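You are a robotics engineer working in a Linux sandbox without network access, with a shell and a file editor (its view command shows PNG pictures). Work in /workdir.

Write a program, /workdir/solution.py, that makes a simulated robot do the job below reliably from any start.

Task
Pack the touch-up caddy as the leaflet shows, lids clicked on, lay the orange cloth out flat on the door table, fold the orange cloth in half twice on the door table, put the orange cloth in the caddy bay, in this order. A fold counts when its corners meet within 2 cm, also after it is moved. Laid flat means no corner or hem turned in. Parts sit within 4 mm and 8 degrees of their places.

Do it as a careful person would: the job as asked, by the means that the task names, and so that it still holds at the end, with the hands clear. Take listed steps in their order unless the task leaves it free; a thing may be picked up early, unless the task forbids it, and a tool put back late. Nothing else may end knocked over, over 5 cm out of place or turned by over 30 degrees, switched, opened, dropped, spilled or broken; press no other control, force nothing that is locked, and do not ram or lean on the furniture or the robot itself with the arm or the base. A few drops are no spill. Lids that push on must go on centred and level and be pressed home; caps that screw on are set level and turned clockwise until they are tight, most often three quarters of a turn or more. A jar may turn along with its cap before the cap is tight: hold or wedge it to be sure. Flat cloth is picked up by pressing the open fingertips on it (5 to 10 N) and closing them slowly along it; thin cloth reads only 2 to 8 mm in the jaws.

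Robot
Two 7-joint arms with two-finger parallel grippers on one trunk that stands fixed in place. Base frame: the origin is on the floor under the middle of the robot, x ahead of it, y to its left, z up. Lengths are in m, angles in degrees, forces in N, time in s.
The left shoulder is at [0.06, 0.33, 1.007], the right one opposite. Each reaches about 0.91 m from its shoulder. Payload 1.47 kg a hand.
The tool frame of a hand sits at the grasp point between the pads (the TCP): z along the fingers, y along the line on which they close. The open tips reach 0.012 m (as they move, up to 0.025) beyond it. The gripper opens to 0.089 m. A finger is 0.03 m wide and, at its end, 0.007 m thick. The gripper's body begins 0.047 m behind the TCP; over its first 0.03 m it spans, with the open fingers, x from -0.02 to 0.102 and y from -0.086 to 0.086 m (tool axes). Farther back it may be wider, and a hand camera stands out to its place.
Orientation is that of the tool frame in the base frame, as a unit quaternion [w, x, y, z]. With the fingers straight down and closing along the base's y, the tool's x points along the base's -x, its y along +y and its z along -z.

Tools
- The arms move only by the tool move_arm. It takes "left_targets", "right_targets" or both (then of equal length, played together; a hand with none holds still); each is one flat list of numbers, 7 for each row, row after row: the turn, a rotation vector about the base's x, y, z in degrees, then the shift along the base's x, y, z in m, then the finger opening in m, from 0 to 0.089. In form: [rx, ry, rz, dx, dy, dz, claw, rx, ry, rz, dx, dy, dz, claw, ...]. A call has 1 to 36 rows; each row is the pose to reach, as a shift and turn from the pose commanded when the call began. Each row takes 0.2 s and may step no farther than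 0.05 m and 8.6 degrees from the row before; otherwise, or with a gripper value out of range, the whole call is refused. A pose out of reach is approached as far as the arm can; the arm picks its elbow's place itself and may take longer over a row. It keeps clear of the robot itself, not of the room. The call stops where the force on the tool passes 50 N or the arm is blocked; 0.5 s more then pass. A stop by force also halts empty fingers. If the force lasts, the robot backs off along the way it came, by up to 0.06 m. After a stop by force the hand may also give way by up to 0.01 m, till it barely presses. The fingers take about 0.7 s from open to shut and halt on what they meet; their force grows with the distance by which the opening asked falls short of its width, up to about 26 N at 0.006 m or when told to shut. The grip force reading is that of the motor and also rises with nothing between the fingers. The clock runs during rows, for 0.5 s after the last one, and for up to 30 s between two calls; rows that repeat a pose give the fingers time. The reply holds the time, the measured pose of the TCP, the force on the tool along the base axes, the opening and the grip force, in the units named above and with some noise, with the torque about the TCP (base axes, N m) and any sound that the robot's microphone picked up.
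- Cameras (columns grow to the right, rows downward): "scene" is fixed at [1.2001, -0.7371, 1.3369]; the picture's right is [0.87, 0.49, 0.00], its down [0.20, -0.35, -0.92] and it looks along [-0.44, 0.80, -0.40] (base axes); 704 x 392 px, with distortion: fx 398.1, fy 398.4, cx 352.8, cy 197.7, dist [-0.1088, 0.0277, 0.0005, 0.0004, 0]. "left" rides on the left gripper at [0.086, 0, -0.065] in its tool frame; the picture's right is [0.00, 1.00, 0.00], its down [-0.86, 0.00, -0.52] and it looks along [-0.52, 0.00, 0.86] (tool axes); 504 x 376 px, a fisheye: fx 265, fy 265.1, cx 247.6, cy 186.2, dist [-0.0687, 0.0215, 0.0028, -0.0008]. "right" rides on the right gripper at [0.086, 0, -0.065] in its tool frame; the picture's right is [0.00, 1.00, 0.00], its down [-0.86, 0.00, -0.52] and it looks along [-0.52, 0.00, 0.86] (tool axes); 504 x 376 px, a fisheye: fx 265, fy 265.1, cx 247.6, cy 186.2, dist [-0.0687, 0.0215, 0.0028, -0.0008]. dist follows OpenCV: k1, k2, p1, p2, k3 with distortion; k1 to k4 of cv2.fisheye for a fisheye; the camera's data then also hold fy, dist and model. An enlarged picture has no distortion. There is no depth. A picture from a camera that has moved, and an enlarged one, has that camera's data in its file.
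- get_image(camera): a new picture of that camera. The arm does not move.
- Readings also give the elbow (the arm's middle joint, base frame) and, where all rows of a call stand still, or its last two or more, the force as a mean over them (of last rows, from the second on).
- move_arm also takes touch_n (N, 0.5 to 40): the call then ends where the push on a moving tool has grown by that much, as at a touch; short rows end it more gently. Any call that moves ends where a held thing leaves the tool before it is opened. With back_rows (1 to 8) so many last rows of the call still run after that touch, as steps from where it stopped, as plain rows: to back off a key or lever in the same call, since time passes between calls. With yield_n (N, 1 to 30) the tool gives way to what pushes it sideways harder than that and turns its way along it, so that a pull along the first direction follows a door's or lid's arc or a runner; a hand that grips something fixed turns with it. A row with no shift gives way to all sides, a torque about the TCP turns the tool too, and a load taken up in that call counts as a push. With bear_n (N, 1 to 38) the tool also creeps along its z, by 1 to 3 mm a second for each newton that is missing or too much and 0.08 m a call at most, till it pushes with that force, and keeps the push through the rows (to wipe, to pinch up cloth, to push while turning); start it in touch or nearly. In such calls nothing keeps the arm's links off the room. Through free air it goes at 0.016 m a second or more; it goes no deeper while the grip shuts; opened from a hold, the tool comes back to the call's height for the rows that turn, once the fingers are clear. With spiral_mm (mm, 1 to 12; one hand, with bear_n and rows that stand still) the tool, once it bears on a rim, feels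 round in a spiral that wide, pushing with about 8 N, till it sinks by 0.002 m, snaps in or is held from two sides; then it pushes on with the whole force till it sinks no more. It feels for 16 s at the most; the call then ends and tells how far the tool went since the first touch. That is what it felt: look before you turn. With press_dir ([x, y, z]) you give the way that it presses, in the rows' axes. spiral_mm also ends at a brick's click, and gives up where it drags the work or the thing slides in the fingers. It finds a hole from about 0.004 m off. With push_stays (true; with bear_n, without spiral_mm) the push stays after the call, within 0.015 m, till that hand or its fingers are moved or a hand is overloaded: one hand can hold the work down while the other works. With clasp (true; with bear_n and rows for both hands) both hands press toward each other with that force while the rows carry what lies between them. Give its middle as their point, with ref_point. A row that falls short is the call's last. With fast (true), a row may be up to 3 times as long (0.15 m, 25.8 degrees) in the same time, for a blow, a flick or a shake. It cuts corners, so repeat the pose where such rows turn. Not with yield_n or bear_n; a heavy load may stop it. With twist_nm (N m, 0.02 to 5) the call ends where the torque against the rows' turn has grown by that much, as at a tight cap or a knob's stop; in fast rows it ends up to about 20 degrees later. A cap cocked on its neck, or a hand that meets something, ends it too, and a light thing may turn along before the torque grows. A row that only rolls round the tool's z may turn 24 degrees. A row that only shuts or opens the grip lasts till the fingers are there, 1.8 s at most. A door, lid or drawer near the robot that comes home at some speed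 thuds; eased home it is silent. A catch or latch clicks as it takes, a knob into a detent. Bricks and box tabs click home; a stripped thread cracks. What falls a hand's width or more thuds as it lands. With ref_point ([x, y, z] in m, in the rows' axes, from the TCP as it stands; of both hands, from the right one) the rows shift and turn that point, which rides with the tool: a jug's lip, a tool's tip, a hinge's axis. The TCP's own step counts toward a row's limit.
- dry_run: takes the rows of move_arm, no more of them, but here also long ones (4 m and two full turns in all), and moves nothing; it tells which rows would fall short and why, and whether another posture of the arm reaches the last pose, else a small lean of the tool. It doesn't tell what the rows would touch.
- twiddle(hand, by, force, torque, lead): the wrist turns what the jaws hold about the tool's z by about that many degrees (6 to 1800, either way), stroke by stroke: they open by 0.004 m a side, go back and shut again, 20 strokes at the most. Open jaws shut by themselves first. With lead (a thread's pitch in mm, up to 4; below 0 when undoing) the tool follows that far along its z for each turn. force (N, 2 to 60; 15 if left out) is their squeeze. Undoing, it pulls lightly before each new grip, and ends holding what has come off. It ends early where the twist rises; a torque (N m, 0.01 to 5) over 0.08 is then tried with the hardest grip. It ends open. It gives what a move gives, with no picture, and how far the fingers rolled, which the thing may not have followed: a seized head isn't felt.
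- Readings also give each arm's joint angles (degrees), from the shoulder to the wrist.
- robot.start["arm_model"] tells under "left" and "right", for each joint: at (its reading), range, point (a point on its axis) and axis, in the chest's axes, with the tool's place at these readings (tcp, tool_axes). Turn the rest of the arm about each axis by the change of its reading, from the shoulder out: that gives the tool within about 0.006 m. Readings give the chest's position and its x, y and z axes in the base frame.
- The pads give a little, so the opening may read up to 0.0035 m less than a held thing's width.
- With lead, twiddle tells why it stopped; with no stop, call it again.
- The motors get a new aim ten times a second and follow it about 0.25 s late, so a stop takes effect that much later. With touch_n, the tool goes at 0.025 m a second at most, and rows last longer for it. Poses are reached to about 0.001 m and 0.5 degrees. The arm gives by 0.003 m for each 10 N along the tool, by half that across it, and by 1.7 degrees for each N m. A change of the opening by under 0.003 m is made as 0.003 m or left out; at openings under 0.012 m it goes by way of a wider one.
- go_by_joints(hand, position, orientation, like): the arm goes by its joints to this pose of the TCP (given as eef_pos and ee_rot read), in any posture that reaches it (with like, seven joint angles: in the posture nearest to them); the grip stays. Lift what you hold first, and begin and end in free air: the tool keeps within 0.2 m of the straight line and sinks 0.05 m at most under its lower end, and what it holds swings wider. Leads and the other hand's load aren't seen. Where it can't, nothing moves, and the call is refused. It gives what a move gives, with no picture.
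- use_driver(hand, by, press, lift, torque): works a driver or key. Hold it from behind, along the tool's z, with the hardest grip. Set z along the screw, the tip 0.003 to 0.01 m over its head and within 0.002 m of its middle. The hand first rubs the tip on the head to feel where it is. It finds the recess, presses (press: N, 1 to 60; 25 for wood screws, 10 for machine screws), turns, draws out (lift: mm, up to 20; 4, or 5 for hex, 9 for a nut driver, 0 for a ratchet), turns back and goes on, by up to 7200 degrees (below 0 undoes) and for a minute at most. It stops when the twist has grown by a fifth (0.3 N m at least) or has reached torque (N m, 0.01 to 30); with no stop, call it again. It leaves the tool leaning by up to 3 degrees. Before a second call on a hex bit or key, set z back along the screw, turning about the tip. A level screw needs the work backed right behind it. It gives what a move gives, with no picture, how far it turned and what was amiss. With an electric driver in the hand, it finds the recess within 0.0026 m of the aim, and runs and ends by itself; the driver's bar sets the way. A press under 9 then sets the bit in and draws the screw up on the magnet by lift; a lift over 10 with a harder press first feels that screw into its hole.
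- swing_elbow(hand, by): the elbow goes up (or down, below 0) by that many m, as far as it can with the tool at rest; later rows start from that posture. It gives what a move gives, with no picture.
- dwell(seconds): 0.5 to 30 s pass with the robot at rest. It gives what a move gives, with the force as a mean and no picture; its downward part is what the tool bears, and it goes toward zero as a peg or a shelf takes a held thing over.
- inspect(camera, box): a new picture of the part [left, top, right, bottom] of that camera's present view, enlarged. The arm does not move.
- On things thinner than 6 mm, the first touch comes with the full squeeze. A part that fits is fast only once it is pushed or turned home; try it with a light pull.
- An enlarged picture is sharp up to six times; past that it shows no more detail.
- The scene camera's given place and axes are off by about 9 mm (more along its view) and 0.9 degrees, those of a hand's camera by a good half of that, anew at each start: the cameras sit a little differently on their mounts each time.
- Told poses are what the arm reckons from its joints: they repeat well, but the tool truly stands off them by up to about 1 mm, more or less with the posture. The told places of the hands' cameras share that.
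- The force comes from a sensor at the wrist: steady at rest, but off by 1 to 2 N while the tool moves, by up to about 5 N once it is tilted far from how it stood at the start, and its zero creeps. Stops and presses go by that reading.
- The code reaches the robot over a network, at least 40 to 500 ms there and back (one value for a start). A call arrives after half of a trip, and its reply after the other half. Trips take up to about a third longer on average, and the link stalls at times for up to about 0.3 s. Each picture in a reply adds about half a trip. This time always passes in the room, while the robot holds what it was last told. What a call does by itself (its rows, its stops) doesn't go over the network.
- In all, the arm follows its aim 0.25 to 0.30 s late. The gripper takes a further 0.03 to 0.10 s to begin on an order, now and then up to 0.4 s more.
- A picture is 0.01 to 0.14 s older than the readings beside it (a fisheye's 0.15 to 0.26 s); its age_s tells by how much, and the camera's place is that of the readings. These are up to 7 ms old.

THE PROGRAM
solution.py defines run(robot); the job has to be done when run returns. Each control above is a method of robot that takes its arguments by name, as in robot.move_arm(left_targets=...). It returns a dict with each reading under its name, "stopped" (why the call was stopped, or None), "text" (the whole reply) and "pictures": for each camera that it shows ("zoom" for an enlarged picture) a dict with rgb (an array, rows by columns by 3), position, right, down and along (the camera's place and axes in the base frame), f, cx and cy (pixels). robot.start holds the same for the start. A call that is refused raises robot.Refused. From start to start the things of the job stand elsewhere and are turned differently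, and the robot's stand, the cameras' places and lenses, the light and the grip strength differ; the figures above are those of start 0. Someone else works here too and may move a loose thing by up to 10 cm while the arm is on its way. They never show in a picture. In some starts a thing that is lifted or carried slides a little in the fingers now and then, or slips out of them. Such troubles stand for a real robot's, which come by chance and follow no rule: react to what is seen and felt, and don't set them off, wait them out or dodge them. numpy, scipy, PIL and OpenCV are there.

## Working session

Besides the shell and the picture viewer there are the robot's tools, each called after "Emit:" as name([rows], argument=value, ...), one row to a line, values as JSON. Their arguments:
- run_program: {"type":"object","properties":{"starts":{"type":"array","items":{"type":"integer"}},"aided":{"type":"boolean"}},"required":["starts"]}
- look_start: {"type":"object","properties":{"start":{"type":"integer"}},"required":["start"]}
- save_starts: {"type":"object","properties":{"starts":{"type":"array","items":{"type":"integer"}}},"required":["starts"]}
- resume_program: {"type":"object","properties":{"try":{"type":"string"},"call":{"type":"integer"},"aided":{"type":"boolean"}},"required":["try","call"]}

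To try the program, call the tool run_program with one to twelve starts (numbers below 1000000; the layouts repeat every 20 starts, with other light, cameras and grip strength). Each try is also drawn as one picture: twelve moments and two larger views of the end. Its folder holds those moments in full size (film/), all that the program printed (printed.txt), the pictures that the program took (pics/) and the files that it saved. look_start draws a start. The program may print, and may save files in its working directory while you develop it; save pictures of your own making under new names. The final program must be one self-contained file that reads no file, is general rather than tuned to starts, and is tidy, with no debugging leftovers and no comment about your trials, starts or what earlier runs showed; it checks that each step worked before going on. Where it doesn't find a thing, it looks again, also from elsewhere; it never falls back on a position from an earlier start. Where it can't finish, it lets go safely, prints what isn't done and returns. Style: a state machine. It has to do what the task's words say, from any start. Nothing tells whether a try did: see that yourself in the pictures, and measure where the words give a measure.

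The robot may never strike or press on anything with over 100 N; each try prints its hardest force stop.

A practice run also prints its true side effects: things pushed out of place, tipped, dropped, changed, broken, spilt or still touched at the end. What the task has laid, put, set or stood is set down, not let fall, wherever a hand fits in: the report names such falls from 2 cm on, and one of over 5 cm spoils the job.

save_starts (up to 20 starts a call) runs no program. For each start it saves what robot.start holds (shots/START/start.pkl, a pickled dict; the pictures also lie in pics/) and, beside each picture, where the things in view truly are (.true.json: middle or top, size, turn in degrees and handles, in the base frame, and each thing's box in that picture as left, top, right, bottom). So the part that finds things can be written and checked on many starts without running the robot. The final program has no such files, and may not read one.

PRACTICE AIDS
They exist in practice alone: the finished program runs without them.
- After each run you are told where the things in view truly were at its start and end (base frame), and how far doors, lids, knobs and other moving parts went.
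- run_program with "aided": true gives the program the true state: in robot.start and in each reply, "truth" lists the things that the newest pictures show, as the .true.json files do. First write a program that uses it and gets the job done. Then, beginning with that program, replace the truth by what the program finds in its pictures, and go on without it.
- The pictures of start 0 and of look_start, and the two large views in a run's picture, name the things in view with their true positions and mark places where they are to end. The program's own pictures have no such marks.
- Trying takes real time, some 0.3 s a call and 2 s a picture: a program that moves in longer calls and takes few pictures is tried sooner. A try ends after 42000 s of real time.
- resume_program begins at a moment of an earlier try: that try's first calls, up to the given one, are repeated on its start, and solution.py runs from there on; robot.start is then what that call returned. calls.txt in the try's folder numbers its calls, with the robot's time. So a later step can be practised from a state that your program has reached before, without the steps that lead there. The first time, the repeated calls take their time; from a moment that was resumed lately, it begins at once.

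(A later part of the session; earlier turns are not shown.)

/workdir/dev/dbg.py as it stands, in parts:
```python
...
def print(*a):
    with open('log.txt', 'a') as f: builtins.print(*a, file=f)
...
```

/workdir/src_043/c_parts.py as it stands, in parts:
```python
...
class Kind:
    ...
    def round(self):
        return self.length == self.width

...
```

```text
140 s: choose part
140 s: take part
152 s: seat part
163 s: check rack
165 s: choose part
165 s: take part
176 s: seat part
188 s: check rack
190 s: choose part
190 s: take part
201 s: seat part
205 s: put down
212 s: survey parts
219 s: examine
229 s: check rack
234 s: choose part
234 s: take part
246 s: seat part
255 s: press lid
262 s: check rack
264 s: choose part
264 s: take part
276 s: seat part
285 s: press lid
292 s: check rack
294 s: choose part
294 s: take part
305 s: seat part
314 s: press lid
320 s: check rack
323 s: choose part
323 s: take part
334 s: seat part
344 s: check rack
346 s: choose part
346 s: note place
352 s: find heap
383 s: find heap
387 s: park
387 s: check
391 s: slide
412 s: check
414 s: look at cloth
421 s: lay anew
447 s: look at cloth
451 s: lay from both hands
478 s: look at cloth
482 s: lay from both hands
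509 s: look at cloth
513 s: brush corners
526 s: look at cloth
528 s: lay from both hands
556 s: look at cloth
560 s: brush corners
574 s: look at cloth
576 s: lay from both hands
603 s: look at cloth
607 s: fold first
639 s: check first fold
642 s: fold second
676 s: check second fold
684 s: find bay
689 s: take folded
705 s: stow
720 s: check bay
725 s: bring back
725 s: check
730 s: slide
743 s: check
745 s: withdraw
All done.

start 1015: the program ran to its end; ended at 763 s after 330 calls; force stops 0; side effects: none; picture: runs/043_start1015/film.png
truly, at the start (base frame, m): white touch-up jar middle [0.47, 0.748, 0.906], turned 90.0 degrees; white wax stick middle [0.59, 0.68, 0.892], turned 90.0 degrees; sage touch-up jar middle [0.47, 0.612, 0.906], turned 90.0 degrees; sage wax stick middle [0.59, 0.748, 0.892], turned 90.0 degrees; walnut touch-up jar middle [0.47, 0.68, 0.906], turned 90.0 degrees; walnut wax stick middle [0.59, 0.612, 0.892], turned 90.0 degrees; stain marker middle [0.5, 0.646, 0.921], turned 90.0 degrees; jar lid middle [0.53, 0.612, 0.891], turned 90.0 degrees; jar lid middle [0.53, 0.68, 0.891], turned 90.0 degrees; jar lid middle [0.53, 0.748, 0.891], turned 90.0 degrees; orange cloth middle [0.618, 0.329, 0.905], its own corners [[0.654, 0.306, 0.881], [0.69, 0.396, 0.896], [0.63, 0.388, 0.926], [0.563, 0.203, 0.914]], 21% lying open; door table top [0.7, 0.5, 0.88], turned 90.0 degrees; caddy bay top [0.53, 0.68, 0.885], turned 90.0 degrees; leaflet middle [0.478, 0.086, 1.013], turned 88.0 degrees; teal t-shirt middle [0.556, -0.252, 0.918], its own corners (two of the hem, then the upper outer ends) [[0.637, -0.264, 0.882], [0.548, -0.279, 0.881], [0.537, -0.152, 0.881], [0.61, -0.327, 0.882]], the middle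 of its top edge [0.468, -0.192, 0.882], 16% lying open
truly, at the end (base frame, m): white touch-up jar middle [0.654, 0.61, 0.906], turned 91.0 degrees; white wax stick middle [0.7, 0.611, 0.905], turned 90.0 degrees; sage touch-up jar middle [0.654, 0.681, 0.906], turned 105.0 degrees; sage wax stick middle [0.7, 0.68, 0.905], turned 90.0 degrees; walnut touch-up jar middle [0.655, 0.75, 0.906], turned 105.0 degrees; walnut wax stick middle [0.699, 0.751, 0.905], turned 90.0 degrees; stain marker middle [0.655, 0.715, 0.921], turned 91.0 degrees; jar lid middle [0.654, 0.61, 0.927], turned 165.0 degrees; jar lid middle [0.654, 0.681, 0.927], turned 60.0 degrees; jar lid middle [0.655, 0.75, 0.927], turned 45.0 degrees; orange cloth middle [0.534, 0.684, 0.888], its own corners [[0.613, 0.618, 0.886], [0.609, 0.614, 0.891], [0.609, 0.609, 0.886], [0.606, 0.615, 0.886]], 26% lying open; door table top [0.7, 0.5, 0.88], turned 90.0 degrees; caddy bay top [0.53, 0.68, 0.885], turned 90.0 degrees; leaflet middle [0.481, 0.084, 1.013], turned 87.0 degrees; teal t-shirt middle [0.556, -0.252, 0.918], its own corners (two of the hem, then the upper outer ends) [[0.637, -0.264, 0.882], [0.548, -0.279, 0.881], [0.537, -0.152, 0.881], [0.61, -0.327, 0.882]], the middle of its top edge [0.468, -0.192, 0.882], 16% lying open
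0 s: get ready
13 s: find caddy
30 s: survey parts
33 s: check rack
39 s: choose part
39 s: take part
48 s: seat part
58 s: check rack
61 s: choose part
61 s: take part
71 s: seat part
96 s: check rack
99 s: choose part
99 s: take part
110 s: seat part
120 s: check rack
124 s: choose part
124 s: take part
134 s: seat part
146 s: check rack
149 s: choose part
149 s: take part
160 s: seat part
172 s: check rack
175 s: choose part
175 s: take part
186 s: seat part
197 s: check rack
199 s: choose part
199 s: take part
210 s: seat part
219 s: press lid
225 s: check rack
227 s: choose part
227 s: take part
239 s: seat part
248 s: press lid
261 s: check rack
263 s: choose part
263 s: take part
274 s: seat part
284 s: press lid
290 s: check rack
292 s: choose part
292 s: take part
303 s: seat part
314 s: check rack
316 s: choose part
316 s: note place
322 s: find heap
355 s: find heap
358 s: park
358 s: check
362 s: slide
383 s: check
384 s: look at cloth
391 s: lay anew
415 s: look at cloth
419 s: lay anew
442 s: look at cloth
445 s: lay from both hands
470 s: look at cloth
474 s: lay from both hands
499 s: look at cloth
502 s: lay from both hands
528 s: look at cloth
531 s: lay from both hands
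559 s: look at cloth
562 s: lay from both hands
589 s: look at cloth
592 s: lay from both hands
618 s: look at cloth
623 s: fold first
655 s: check first fold
659 s: fold second
692 s: check second fold
700 s: find bay
705 s: take folded
721 s: stow
736 s: check bay
741 s: bring back
741 s: check
746 s: slide
760 s: check
761 s: withdraw
All done.

start 1016: the program ran to its end; ended at 883 s after 396 calls; force stops 0; side effects: none; picture: runs/043_start1016/film.png
truly, at the start (base frame, m): white touch-up jar middle [0.47, 0.748, 0.906], turned 90.0 degrees; white wax stick middle [0.59, 0.68, 0.892], turned 90.0 degrees; sage touch-up jar middle [0.47, 0.612, 0.906], turned 90.0 degrees; sage wax stick middle [0.616, 0.814, 0.887], turned 158.0 degrees; walnut touch-up jar middle [0.47, 0.68, 0.906], turned 90.0 degrees; walnut wax stick middle [0.59, 0.612, 0.892], turned 90.0 degrees; stain marker middle [0.5, 0.646, 0.921], turned 90.0 degrees; jar lid middle [0.53, 0.612, 0.891], turned 90.0 degrees; jar lid middle [0.53, 0.68, 0.891], turned 90.0 degrees; jar lid middle [0.53, 0.748, 0.891], turned 90.0 degrees; orange cloth middle [0.604, 0.365, 0.9], its own corners [[0.634, 0.331, 0.881], [0.678, 0.399, 0.894], [0.617, 0.445, 0.909], [0.571, 0.348, 0.934]], 21% lying open; door table top [0.7, 0.5, 0.88], turned 90.0 degrees; caddy bay top [0.531, 0.68, 0.885], turned 90.0 degrees; leaflet middle [0.51, 0.081, 1.013], turned 83.0 degrees; teal t-shirt middle [0.556, -0.252, 0.918], its own corners (two of the hem, then the upper outer ends) [[0.637, -0.264, 0.882], [0.548, -0.279, 0.881], [0.537, -0.152, 0.881], [0.61, -0.328, 0.882]], the middle of its top edge [0.468, -0.192, 0.882], 16% lying open; touch-up caddy middle [0.57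, 0.68, 0.892], turned 90.0 degrees
truly, at the end (base frame, m): white touch-up jar middle [0.655, 0.611, 0.906], turned 92.0 degrees; white wax stick middle [0.7, 0.61, 0.905], turned 90.0 degrees; sage touch-up jar middle [0.654, 0.681, 0.906], turned 102.0 degrees; sage wax stick middle [0.7, 0.681, 0.905], turned 90.0 degrees; walnut touch-up jar middle [0.654, 0.75, 0.906], turned 104.0 degrees; walnut wax stick middle [0.699, 0.75, 0.905], turned 90.0 degrees; stain marker middle [0.655, 0.715, 0.921], turned 90.0 degrees; jar lid middle [0.655, 0.611, 0.927], turned 165.0 degrees; jar lid middle [0.654, 0.681, 0.927], turned -180.0 degrees; jar lid middle [0.654, 0.75, 0.927], turned 45.0 degrees; orange cloth middle [0.533, 0.686, 0.888], its own corners [[0.608, 0.611, 0.89], [0.606, 0.613, 0.885], [0.604, 0.608, 0.886], [0.606, 0.609, 0.887]], 26% lying open; door table top [0.7, 0.5, 0.88], turned 90.0 degrees; caddy bay top [0.53, 0.68, 0.885], turned 90.0 degrees; leaflet middle [0.513, 0.078, 1.013], turned 81.0 degrees; teal t-shirt middle [0.556, -0.252, 0.918], its own corners (two of the hem, then the upper outer ends) [[0.637, -0.264, 0.882], [0.548, -0.279, 0.881], [0.537, -0.152, 0.881], [0.61, -0.328, 0.882]], the middle of its top edge [0.468, -0.192, 0.882], 16% lying open
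0 s: get ready
12 s: find caddy
28 s: survey parts
32 s: check rack
36 s: choose part
36 s: take part
45 s: seat part
53 s: check rack
56 s: choose part
56 s: take part
66 s: seat part
86 s: check rack
90 s: choose part
90 s: take part
102 s: survey parts
106 s: examine
115 s: check rack
120 s: choose part
120 s: take part
129 s: seat part
138 s: check rack
140 s: choose part
140 s: take part
150 s: seat part
162 s: check rack
164 s: choose part
164 s: take part
174 s: seat part
184 s: check rack
186 s: choose part
186 s: take part
196 s: seat part
207 s: check rack
209 s: choose part
209 s: take part
220 s: seat part
240 s: press lid
246 s: check rack
249 s: choose part
249 s: take part
259 s: seat part
270 s: press lid
277 s: check rack
278 s: choose part
278 s: take part
289 s: seat part
310 s: press lid
317 s: check rack
319 s: choose part
319 s: take part
328 s: seat part
340 s: check rack
342 s: choose part
342 s: note place
347 s: find heap
376 s: find heap
379 s: park
379 s: check
382 s: slide
403 s: check
405 s: look at cloth
411 s: lay anew
436 s: look at cloth
439 s: lay from both hands
465 s: look at cloth
468 s: lay from both hands
494 s: look at cloth
498 s: lay from both hands
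522 s: look at cloth
525 s: lay anew
550 s: look at cloth
552 s: lay from both hands
567 s: look at cloth
570 s: lay from both hands
597 s: look at cloth
602 s: lay from both hands
627 s: look at cloth
630 s: lay from both hands
655 s: look at cloth
658 s: lay from both hands
683 s: look at cloth
686 s: lay from both hands
712 s: look at cloth
715 s: lay from both hands
741 s: look at cloth
749 s: fold first
779 s: check first fold
782 s: fold second
815 s: check second fold
822 s: find bay
827 s: take folded
842 s: stow
856 s: check bay
862 s: bring back
862 s: check
866 s: slide
879 s: check
881 s: withdraw
All done.

start 1017: the program ran to its end; ended at 1610 s after 692 calls; force stops 1, the hardest at 51 N; side effects: none; picture: runs/043_start1017/film.png
truly, at the start (base frame, m): white touch-up jar middle [0.47, 0.748, 0.906], turned 90.0 degrees; white wax stick middle [0.59, 0.68, 0.892], turned 90.0 degrees; sage touch-up jar middle [0.47, 0.612, 0.906], turned 90.0 degrees; sage wax stick middle [0.638, 0.819, 0.887], turned 172.0 degrees; walnut touch-up jar middle [0.47, 0.68, 0.906], turned 90.0 degrees; walnut wax stick middle [0.59, 0.612, 0.892], turned 90.0 degrees; stain marker middle [0.5, 0.646, 0.921], turned 90.0 degrees; jar lid middle [0.53, 0.612, 0.891], turned 90.0 degrees; jar lid middle [0.53, 0.68, 0.891], turned 90.0 degrees; jar lid middle [0.53, 0.748, 0.891], turned 90.0 degrees; orange cloth middle [0.726, 0.369, 0.9], its own corners [[0.737, 0.349, 0.881], [0.798, 0.414, 0.886], [0.731, 0.457, 0.881], [0.667, 0.252, 0.881]], 29% lying open; door table top [0.7, 0.5, 0.88], turned 90.0 degrees; caddy bay top [0.53, 0.68, 0.885], turned 90.0 degrees; leaflet middle [0.47, 0.07, 1.013], turned 90.0 degrees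; touch-up caddy middle [0.57, 0.68, 0.892], turned 90.0 degrees; teal t-shirt middle [0.556, -0.252, 0.918], its own corners (two of the hem, then the upper outer ends) [[0.637, -0.264, 0.882], [0.548, -0.279, 0.881], [0.537, -0.152, 0.881], [0.61, -0.327, 0.882]], the middle of its top edge [0.468, -0.192, 0.882], 16% lying open
truly, at the end (base frame, m): white touch-up jar middle [0.655, 0.612, 0.906], turned 91.0 degrees; white wax stick middle [0.7, 0.611, 0.905], turned 90.0 degrees; sage touch-up jar middle [0.655, 0.681, 0.906], turned 104.0 degrees; sage wax stick middle [0.699, 0.681, 0.905], turned 90.0 degrees; walnut touch-up jar middle [0.654, 0.752, 0.906], turned 105.0 degrees; walnut wax stick middle [0.7, 0.75, 0.905], turned 90.0 degrees; stain marker middle [0.655, 0.716, 0.921], turned 91.0 degrees; jar lid middle [0.655, 0.612, 0.927], turned 165.0 degrees; jar lid middle [0.655, 0.681, 0.928], turned -179.0 degrees; jar lid middle [0.654, 0.752, 0.927], turned 45.0 degrees; orange cloth middle [0.588, 0.143, 0.882], its own corners [[0.447, 0.311, 0.881], [0.699, 0.226, 0.881], [0.736, -0.014, 0.883], [0.429, 0.009, 0.881]], 94% lying open; door table top [0.7, 0.5, 0.88], turned 90.0 degrees; caddy bay top [0.531, 0.681, 0.885], turned 90.0 degrees; teal t-shirt middle [0.556, -0.252, 0.918], its own corners (two of the hem, then the upper outer ends) [[0.637, -0.264, 0.882], [0.548, -0.279, 0.881], [0.537, -0.152, 0.881], [0.61, -0.327, 0.882]], the middle of its top edge [0.468, -0.192, 0.882], 16% lying open
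376 s: look at cloth
378 s: lay from both hands
400 s: look at cloth
402 s: lay from both hands
426 s: look at cloth
429 s: lay anew
452 s: look at cloth
455 s: lay from both hands
469 s: look at cloth
472 s: lay anew
494 s: look at cloth
497 s: lay from both hands
521 s: look at cloth
523 s: lay from both hands
548 s: look at cloth
551 s: lay from both hands
575 s: look at cloth
578 s: lay from both hands
604 s: look at cloth
607 s: lay from both hands
632 s: look at cloth
638 s: lay from both hands
663 s: look at cloth
668 s: brush corners
679 s: look at cloth
682 s: fold first
710 s: check first fold
713 s: look at cloth
715 s: lay from both hands
738 s: look at cloth
746 s: lay from both hands
770 s: look at cloth
773 s: lay from both hands
796 s: look at cloth
798 s: lay from both hands
822 s: look at cloth
825 s: brush corners
837 s: look at cloth
838 s: lay from both hands
864 s: look at cloth
869 s: lay anew
891 s: look at cloth
894 s: lay from both hands
916 s: look at cloth
919 s: lay from both hands
943 s: look at cloth
947 s: lay from both hands
970 s: look at cloth
974 s: lay from both hands
997 s: look at cloth
1001 s: lay from both hands
1026 s: look at cloth
1029 s: lay from both hands
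1054 s: look at cloth
1058 s: lay from both hands
1084 s: look at cloth
1088 s: brush corners
1105 s: look at cloth
1108 s: lay from both hands
1133 s: look at cloth
1137 s: brush corners
1149 s: look at cloth
1150 s: lay from both hands
1173 s: look at cloth
1178 s: brush corners
1189 s: look at cloth
1192 s: lay from both hands
1217 s: look at cloth
1223 s: lay from both hands
1248 s: look at cloth
1252 s: brush corners
1269 s: look at cloth
1272 s: lay from both hands
1297 s: look at cloth
1302 s: brush corners
1316 s: look at cloth
1318 s: lay anew
1340 s: look at cloth
1343 s: lay from both hands
1367 s: look at cloth
1370 s: lay from both hands
1383 s: look at cloth
1386 s: lay anew
1408 s: look at cloth
1412 s: lay from both hands
1436 s: look at cloth
1439 s: lay from both hands
1465 s: look at cloth
1468 s: lay from both hands
1495 s: look at cloth
1500 s: lay from both hands
1524 s: look at cloth
1527 s: brush corners
1550 s: look at cloth
1553 s: lay from both hands
1578 s: look at cloth
1584 s: brush corners
1602 s: look at cloth
Cannot go on: Trouble('the cloth could not be laid out and folded neatly')
1604 s: give up
1609 s: withdraw
Not done: laying the cloth flat; folding the cloth twice; putting the cloth in the bay; putting the leaflet back

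start 1019: the program ran to its end; ended at 1149 s after 545 calls; force stops 0; side effects: none; picture: runs/043_start1019/film.png
truly, at the start (base frame, m): white touch-up jar middle [0.47, 0.748, 0.906], turned 90.0 degrees; white wax stick middle [0.59, 0.68, 0.892], turned 90.0 degrees; sage touch-up jar middle [0.47, 0.612, 0.906], turned 90.0 degrees; sage wax stick middle [0.59, 0.748, 0.892], turned 90.0 degrees; walnut touch-up jar middle [0.47, 0.68, 0.906], turned 90.0 degrees; walnut wax stick middle [0.59, 0.612, 0.892], turned 90.0 degrees; stain marker middle [0.5, 0.646, 0.921], turned 90.0 degrees; jar lid middle [0.53, 0.612, 0.891], turned 90.0 degrees; jar lid middle [0.53, 0.68, 0.891], turned 90.0 degrees; jar lid middle [0.53, 0.748, 0.891], turned 90.0 degrees; orange cloth middle [0.726, 0.36, 0.901], its own corners [[0.748, 0.331, 0.881], [0.808, 0.395, 0.882], [0.737, 0.419, 0.932], [0.64, 0.24, 0.884]], 29% lying open; door table top [0.7, 0.5, 0.88], turned 90.0 degrees; caddy bay top [0.53, 0.68, 0.885], turned 90.0 degrees; leaflet middle [0.517, 0.083, 1.013], turned 86.0 degrees
truly, at the end (base frame, m): white touch-up jar middle [0.656, 0.611, 0.906], turned 92.0 degrees; white wax stick middle [0.7, 0.611, 0.905], turned 90.0 degrees; sage touch-up jar middle [0.656, 0.682, 0.906], turned 121.0 degrees; sage wax stick middle [0.7, 0.681, 0.905], turned 90.0 degrees; walnut touch-up jar middle [0.655, 0.752, 0.906], turned 104.0 degrees; walnut wax stick middle [0.7, 0.751, 0.905], turned 90.0 degrees; stain marker middle [0.655, 0.715, 0.921], turned 105.0 degrees; jar lid middle [0.656, 0.611, 0.927], turned 164.0 degrees; jar lid middle [0.656, 0.682, 0.927], turned -179.0 degrees; jar lid middle [0.655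, 0.752, 0.927], turned 45.0 degrees; orange cloth middle [0.535, 0.685, 0.888], its own corners [[0.613, 0.615, 0.886], [0.61, 0.611, 0.886], [0.607, 0.61, 0.891], [0.591, 0.627, 0.902]], 27% lying open; door table top [0.7, 0.5, 0.88], turned 90.0 degrees; caddy bay top [0.531, 0.681, 0.885], turned 90.0 degrees; leaflet middle [0.526, 0.081, 1.013], turned 85.0 degrees; teal t-shirt middle [0.556, -0.252, 0.918], its own corners (two of the hem, then the upper outer ends) [[0.637, -0.264, 0.882], [0.548, -0.279, 0.881], [0.537, -0.152, 0.881], [0.61, -0.327, 0.882]], the middle of its top edge [0.468, -0.192, 0.882], 16% lying open
0 s: get ready
12 s: find caddy
28 s: survey parts
32 s: check rack
37 s: choose part
37 s: take part
46 s: seat part
65 s: check rack
67 s: choose part
67 s: take part
77 s: seat part
127 s: put down
136 s: survey parts
142 s: examine
151 s: check rack
155 s: choose part
155 s: take part
163 s: seat part
172 s: check rack
174 s: choose part
174 s: take part
184 s: seat part
235 s: put down
243 s: survey parts
249 s: examine
258 s: check rack
262 s: choose part
262 s: take part
271 s: seat part
288 s: check rack
290 s: choose part
290 s: take part
300 s: seat part
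312 s: check rack
314 s: choose part
314 s: take part
325 s: seat part
336 s: check rack
338 s: choose part
338 s: take part
349 s: seat part
359 s: check rack
361 s: choose part
361 s: take part
372 s: seat part
393 s: press lid
398 s: check rack
401 s: choose part
401 s: take part
411 s: seat part
425 s: press lid
437 s: check rack
439 s: choose part
439 s: take part
450 s: seat part
466 s: press lid
472 s: check rack
475 s: choose part
475 s: take part
484 s: seat part
495 s: check rack
498 s: choose part
498 s: note place
504 s: find heap
533 s: find heap
537 s: park
537 s: check
540 s: slide
560 s: check
561 s: look at cloth
568 s: lay anew
591 s: look at cloth
595 s: lay anew
618 s: look at cloth
621 s: lay from both hands
647 s: look at cloth
650 s: lay from both hands
675 s: look at cloth
678 s: brush corners
691 s: look at cloth
693 s: lay from both hands
719 s: look at cloth
722 s: brush corners
734 s: look at cloth
737 s: lay from both hands
764 s: look at cloth
767 s: lay from both hands
794 s: look at cloth
799 s: brush corners
811 s: look at cloth
814 s: fold first
844 s: check first fold
847 s: look at cloth
849 s: lay from both hands
874 s: look at cloth
884 s: lay from both hands
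911 s: look at cloth
914 s: lay anew
940 s: look at cloth
942 s: lay from both hands
967 s: look at cloth
970 s: lay from both hands
995 s: look at cloth
998 s: brush corners
1016 s: look at cloth
1020 s: fold first
1046 s: check first fold
1050 s: fold second
1084 s: check second fold
1090 s: find bay
1095 s: take folded
1110 s: stow
1124 s: check bay
1129 s: bring back
1129 s: check
1133 s: slide
1146 s: check
1147 s: withdraw
All done.
```

```bash
cd /workdir
python - <<E
import numpy as np, itertools
C={1001:[[0.611, 0.611, 0.89], [0.606, 0.61, 0.886], [0.606, 0.607, 0.889], [0.609, 0.609, 0.89]],
1004:[[0.609, 0.612, 0.89], [0.612, 0.616, 0.886], [0.617, 0.622, 0.886], [0.609, 0.617, 0.89]],
1006:[[0.618, 0.617, 0.886], [0.607, 0.611, 0.886], [0.613, 0.611, 0.886], [0.606, 0.61, 0.887]],
1009:[[0.612, 0.515, 0.886], [0.606, 0.512, 0.886], [0.61, 0.509, 0.889], [0.608, 0.512, 0.894]],
1010:[[0.608, 0.613, 0.886], [0.604, 0.608, 0.891], [0.61, 0.605, 0.892], [0.605, 0.621, 0.898]],
1011:[[0.599, 0.504, 0.894], [0.588, 0.504, 0.888], [0.597, 0.504, 0.888], [0.604, 0.507, 0.886]],
1012:[[0.608, 0.562, 0.889], [0.605, 0.563, 0.886], [0.602, 0.561, 0.886], [0.605, 0.561, 0.889]],
1013:[[0.61, 0.607, 0.887], [0.61, 0.611, 0.888], [0.613, 0.617, 0.886], [0.61, 0.608, 0.886]],
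1015:[[0.613, 0.618, 0.886], [0.609, 0.614, 0.891], [0.609, 0.609, 0.886], [0.606, 0.615, 0.886]],
1016:[[0.608, 0.611, 0.89], [0.606, 0.613, 0.885], [0.604, 0.608, 0.886], [0.606, 0.609, 0.887]],
1019:[[0.613, 0.615, 0.886], [0.61, 0.611, 0.886], [0.607, 0.61, 0.891], [0.591, 0.627, 0.902]]}
for k,c in C.items():
    c=np.array(c); print(k, round(1000*max(np.linalg.norm(a-b) for a,b in itertools.combinations(c,2)),1))
E
ls runs/043_start1019 runs/043_start1019/pics | head -30; ls runs/043_start1019/pics | wc -l
```

```text
1001 6.5
1004 13.4
1006 13.9
1009 9.4
1010 17.8
1011 16.4
1012 6.8
1013 10.5
1015 9.8
1016 6.4
1019 29.7
runs/043_start1019:
calls.txt
film
film.png
pics
printed.txt
solution.py

runs/043_start1019/pics:
000_left.json
000_left.png
000_right.json
000_right.png
000_scene.json
000_scene.png
007_zoom.json
007_zoom.png
009_zoom.json
009_zoom.png
012_zoom.json
012_zoom.png
014_zoom.json
014_zoom.png
017_zoom.json
017_zoom.png
019_zoom.json
019_zoom.png
022_zoom.json
022_zoom.png
024_zoom.json
224
```

```bash
cd /workdir; wc -l src/*.py; cat src/e_cloth.py
```

```text
   224 src/a_motion.py
   150 src/b_vis.py
   278 src/c_parts.py
   226 src/c_strays.py
    48 src/d_stand.py
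   193 src/e_cloth.py
   385 src/f_pack.py
   529 src/g_fold.py
    59 src/h_job.py
    60 src/z_dbg.py
  2152 total


# ---------------------------------------------------------------- the cloth as it is seen

SIDE = 0.31


@dataclass
class Tip:
    index: int          # on the rim
    xy: np.ndarray
    inward: np.ndarray
    angle: float
    doubt: float        # that it is a corner of the cloth, in degrees


def cloth_mask(plan, wood):
    """The largest orange patch. Beyond the table's edge it has to differ from the reddish floor as well."""
    tint, x = tints(cv2.GaussianBlur(plan.rgb, (0, 0), 0.8)) - wood, plan.grid[..., 0]
    orange = plan.seen & (tint[..., 0] > 0.18) & (tint[..., 2] > -1.2) & ((x > TABLE_NEAR + 0.008) | (tint[..., 1] > 0.24)) & (x < TABLE_FAR - 0.03)
    orange = cv2.morphologyEx(orange.astype(np.uint8), cv2.MORPH_CLOSE, np.ones((3, 3), np.uint8))
    contours = sorted(cv2.findContours(orange, cv2.RETR_EXTERNAL, cv2.CHAIN_APPROX_NONE)[0], key=cv2.contourArea)
    return cv2.drawContours(np.zeros_like(orange), contours[-1:], -1, 1, -1)


def fit_line(points):
    """Direction and a point of the line through the points."""
    return cv2.fitLine(points * 1e3, cv2.DIST_HUBER, 0, 0.01, 0.01).reshape(2, 2) / [[1.0], [1e3]]


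def table_edge(view, y):
    """The x of the table's near edge."""
    plan = Map(view, (TABLE_NEAR, y), (0.02, 0.18))
    change = length(gaussian_filter1d(tints(plan.rgb) * (3, 3, 1), 1.5, axis=0, order=1))
    return plan.grid[np.median(change[:, abs(plan.grid[0, :, 1] - y) > 0.09], 1).argmax(), 0, 0]


def corner_of(points, angle):
    """Of the points that cover a piece of cloth, the corner that lies ahead and to the left as seen along that angle."""
    local = turned(points, -angle)
    return turned(local[(abs(local - local[local.sum(1).argmax()]) < 0.025).all(1)].max(0), angle)


class Outline:
    """The cloth's silhouette: its rim, anticlockwise in steps of a millimetre, the tips that stand out of it and the four sides that fit it."""

    def __init__(self, plan, mask):
        self.plan = plan  #dbg
        self.share = mask.sum() * plan.cell ** 2 / SIDE ** 2
        self.middle = plan.grid[mask > 0].mean(0)
        contour = max(cv2.findContours(mask, cv2.RETR_EXTERNAL, cv2.CHAIN_APPROX_NONE)[0], key=len)
        rim = gaussian_filter1d(plan.xy(contour[:, 0]), 1.0, axis=0, mode='wrap')
        rim = rim if cross(rim, np.roll(rim, -1, 0)).sum() > 0 else rim[::-1]
        rim = np.vstack([rim, rim[:1]])
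        run = np.r_[0, np.cumsum(length(np.diff(rim, axis=0)))]
        self.rim = np.stack([np.interp(np.arange(0, run[-1], 0.001), run, axis) for axis in rim.T], 1)
        self.tips = self.find_tips()
        self.corners = self.fit_corners()
        self.sides = length(self.corners - np.roll(self.corners, 1, 0))
        self.gaps = np.array([self.gap(corner) for corner in self.corners])

    def find_tips(self):
        def bend(span):
            back, ahead = (unit(np.roll(self.rim, k, 0) - self.rim) for k in (span, -span))
            return np.degrees(np.arctan2(cross(ahead, back), (ahead * back).sum(1))) % 360, unit(ahead + back)

        (close, _), (wide, inward), (widest, _) = bend(8), bend(25), bend(45)
        angles, tips = (wide + close) / 2, []
        while angles.min() < 145 or not tips:
            i = angles.argmin()
            tips.append(Tip(i, self.rim[i], inward[i], angles[i], (abs(close[i] - 100) + abs(wide[i] - 92) + abs(widest[i] - 90)) / 3))
            angles[np.arange(i - 20, i + 21) % len(angles)] = 180
        return tips

    def fit_corners(self):
        box = cv2.boxPoints(cv2.minAreaRect(self.rim.astype(np.float32))).astype(float)
        box = box if cross(box[1] - box[0], box[2] - box[1]) > 0 else box[::-1]
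        lines = []
        for a, b in zip(box, np.roll(box, -1, 0)):
            run, depth = (self.rim - a) @ (b - a) / length(b - a) ** 2, cross(unit(b - a), self.rim - a)
            side = self.rim[(abs(run - 0.5) < 0.36) & (depth < 0.3 * length(box - np.roll(box, 1, 0)).min())]
            lines.append(fit_line(side if len(side) > 30 else np.array([a, b])))
        crossings = [p + u * cross(q - p, v) / cross(u, v) if abs(cross(u, v)) > 0.7 else corner for corner, (u, p), (v, q) in zip(box, np.roll(lines, 1, 0), lines)]
        return np.array(crossings, float)

    def gap(self, corner):
        """How far the rim falls short of a corner, or of the point where the two hems next to it would meet."""
        nearest = length(self.rim - corner).argmin()
        (u, p), (v, q) = (fit_line(self.rim.take(nearest + side * np.arange(18, 60), 0, mode='wrap')) for side in (-1, 1))
        blunt = -self.depth(p + u * cross(q - p, v) / cross(u, v)) if abs(cross(u, v)) > 0.85 else 0.015
        return max(-self.depth(corner), blunt, 0)

    def near_gaps(self):
        return self.gaps * (self.corners[:, 0] < self.middle[0])

    def depth(self, xy):
        """How far a spot lies inside the rim."""
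        return cv2.pointPolygonTest((self.rim * 1e3).astype(np.float32), tuple(xy * 1e3), True) / 1e3

    def nearest(self, spots):
        return self.rim[length(np.asarray(spots)[:, None] - self.rim).argmin(1)]

    def midline(self, toward):
        """The middle of the side that faces a direction, and that of the opposite side."""
        middles = self.nearest((self.corners + np.roll(self.corners, -1, 0)) / 2)
        first = (middles @ along(toward)).argmax()
        return middles[first], middles[first - 2]

    def halving(self):
        """The left and the right end of the crease that best brings the near corners to the far ones, and by how much they would miss."""
        corners = np.roll(self.corners, -(self.corners @ (1, 1)).argmax(), 0)
        tips = self.nearest(corners)
        far_left, near_left, near_right, far_right = (corners + tips) / 2
        middle = (corners + tips).mean(0) / 2
        angle = heading(far_left + far_right - near_left - near_right + turned(far_left + near_left - far_right - near_right, -90))
        rim, tips = (own(np.r_[middle, angle], points) for points in (self.rim, tips))
        reach = rim[abs(rim[:, 0]) < 0.01, 1]
        return *(middle + np.outer((reach.max(), reach.min()), along(angle + 90))), length(tips[[0, 3]] - tips[[1, 2]] * (-1, 1)).max()

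    def is_flat(self, slack):
        """Whether the cloth shows its whole face, with full corners, and is square enough to be folded."""
        tips = self.nearest(self.corners)
        whole = self.share > 0.98 and length(tips - np.roll(tips, 1, 0)).min() > SIDE - 0.011 - slack
        return whole and self.gaps.max() < 0.009 + slack / 2 and self.halving()[2] < 0.007 + slack

    def is_quartered(self):
        """Whether the cloth lies in four layers of which none stands out."""
        return 0.235 < self.share < 0.269 and abs(self.sides - SIDE / 2).max() < 0.0105 and self.gaps.max() < 0.013

    def outward(self, i):
        """The direction in which the side from corner i - 1 to corner i faces."""
        return turned(unit(self.corners[i] - self.corners[i - 1]), -90)

    def ends(self):
        """The two points of the rim that lie farthest apart."""
        rim = self.rim[::3]
        apart = length(rim[:, None] - rim)
        return rim[list(np.unravel_index(apart.argmax(), apart.shape))]

    def hems(self):
        """(doubt, a, b) for all stretches of the rim that could be a whole hem from corner a to corner b."""
        for a, b in permutations(self.tips, 2):
            stretch = np.roll(self.rim, -a.index, 0)[:(b.index - a.index) % len(self.rim) + 1]
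            span, way = length(b.xy - a.xy), unit(b.xy - a.xy)
            if 0.22 < span < SIDE + 0.02 and len(stretch) < 360:
                sharper, blunter = sorted((a.angle, b.angle))
                bow = abs(cross(way, stretch - a.xy)).max()
                yield abs(span - 0.3) / 0.025 + bow / 0.015 + max(sharper - 100, 0) / 5 + max(blunter - 105, 0) / 20 + 0.8 * abs(way[0]), a.xy, b.xy


# ---------------------------------------------------------------- how to pinch the cloth

PINCH, SCOOP = 0.042, 0.075                # openings from which the fingers pinch, and take an overhang
BITE = 0.022                               # how much of an overhang the fingers take
OFF_TABLE = TABLE_NEAR - 0.025             # x at which the cloth hangs in front of the table
HOLDING = 0.0007                           # least opening with cloth between the shut fingers


@dataclass
class Pinch:
    arm: Arm
    xy: np.ndarray
    floor: float
    yaw: float
    tilt: float
    opening: float
    inward: np.ndarray   # the finger on this side keeps its place while the other one closes on it; zero: both move

    @property
    def held(self):
        """Where the fingers meet."""
        closing = along(self.yaw + 90)
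        return self.xy + self.opening / 2 * closing * np.sign(closing @ self.inward)

    def pose(self, height, claw):
        xy = self.held + (self.xy - self.held) * claw / self.opening
        return (*tip_pose(xy, self.floor + height, self.yaw, self.tilt, claw), claw)


def plan_pinch(arm, xy, floor, yaws, opening, inward, cloud):
    """The pinch at the first of the yaws that the arm reaches fairly upright and clear of the points, or None."""
    choices = []
    for rank, yaw in enumerate(yaws):
        pinch = Pinch(arm, xy, floor, yaw, 0.0, opening, np.asarray(inward))
        pinch.tilt = max(arm.least_tilt(spot, floor, yaw) for spot in (xy, pinch.held))
        if pinch.tilt <= 32 and clearance(*pinch.pose(0, opening), near(cloud, xy, 0.2)) > 0.003:
            choices.append((rank + max(pinch.tilt - 16, 0) / 4, pinch))
    return min(choices, key=lambda choice: choice[0])[1] if choices and xy[0] > TABLE_NEAR + 0.02 else None


def around(yaw, most):
    """Angles that stray ever farther from a yaw, to both sides."""
    return yaw + np.array(sorted(range(-most, most + 1, 15), key=abs))
```

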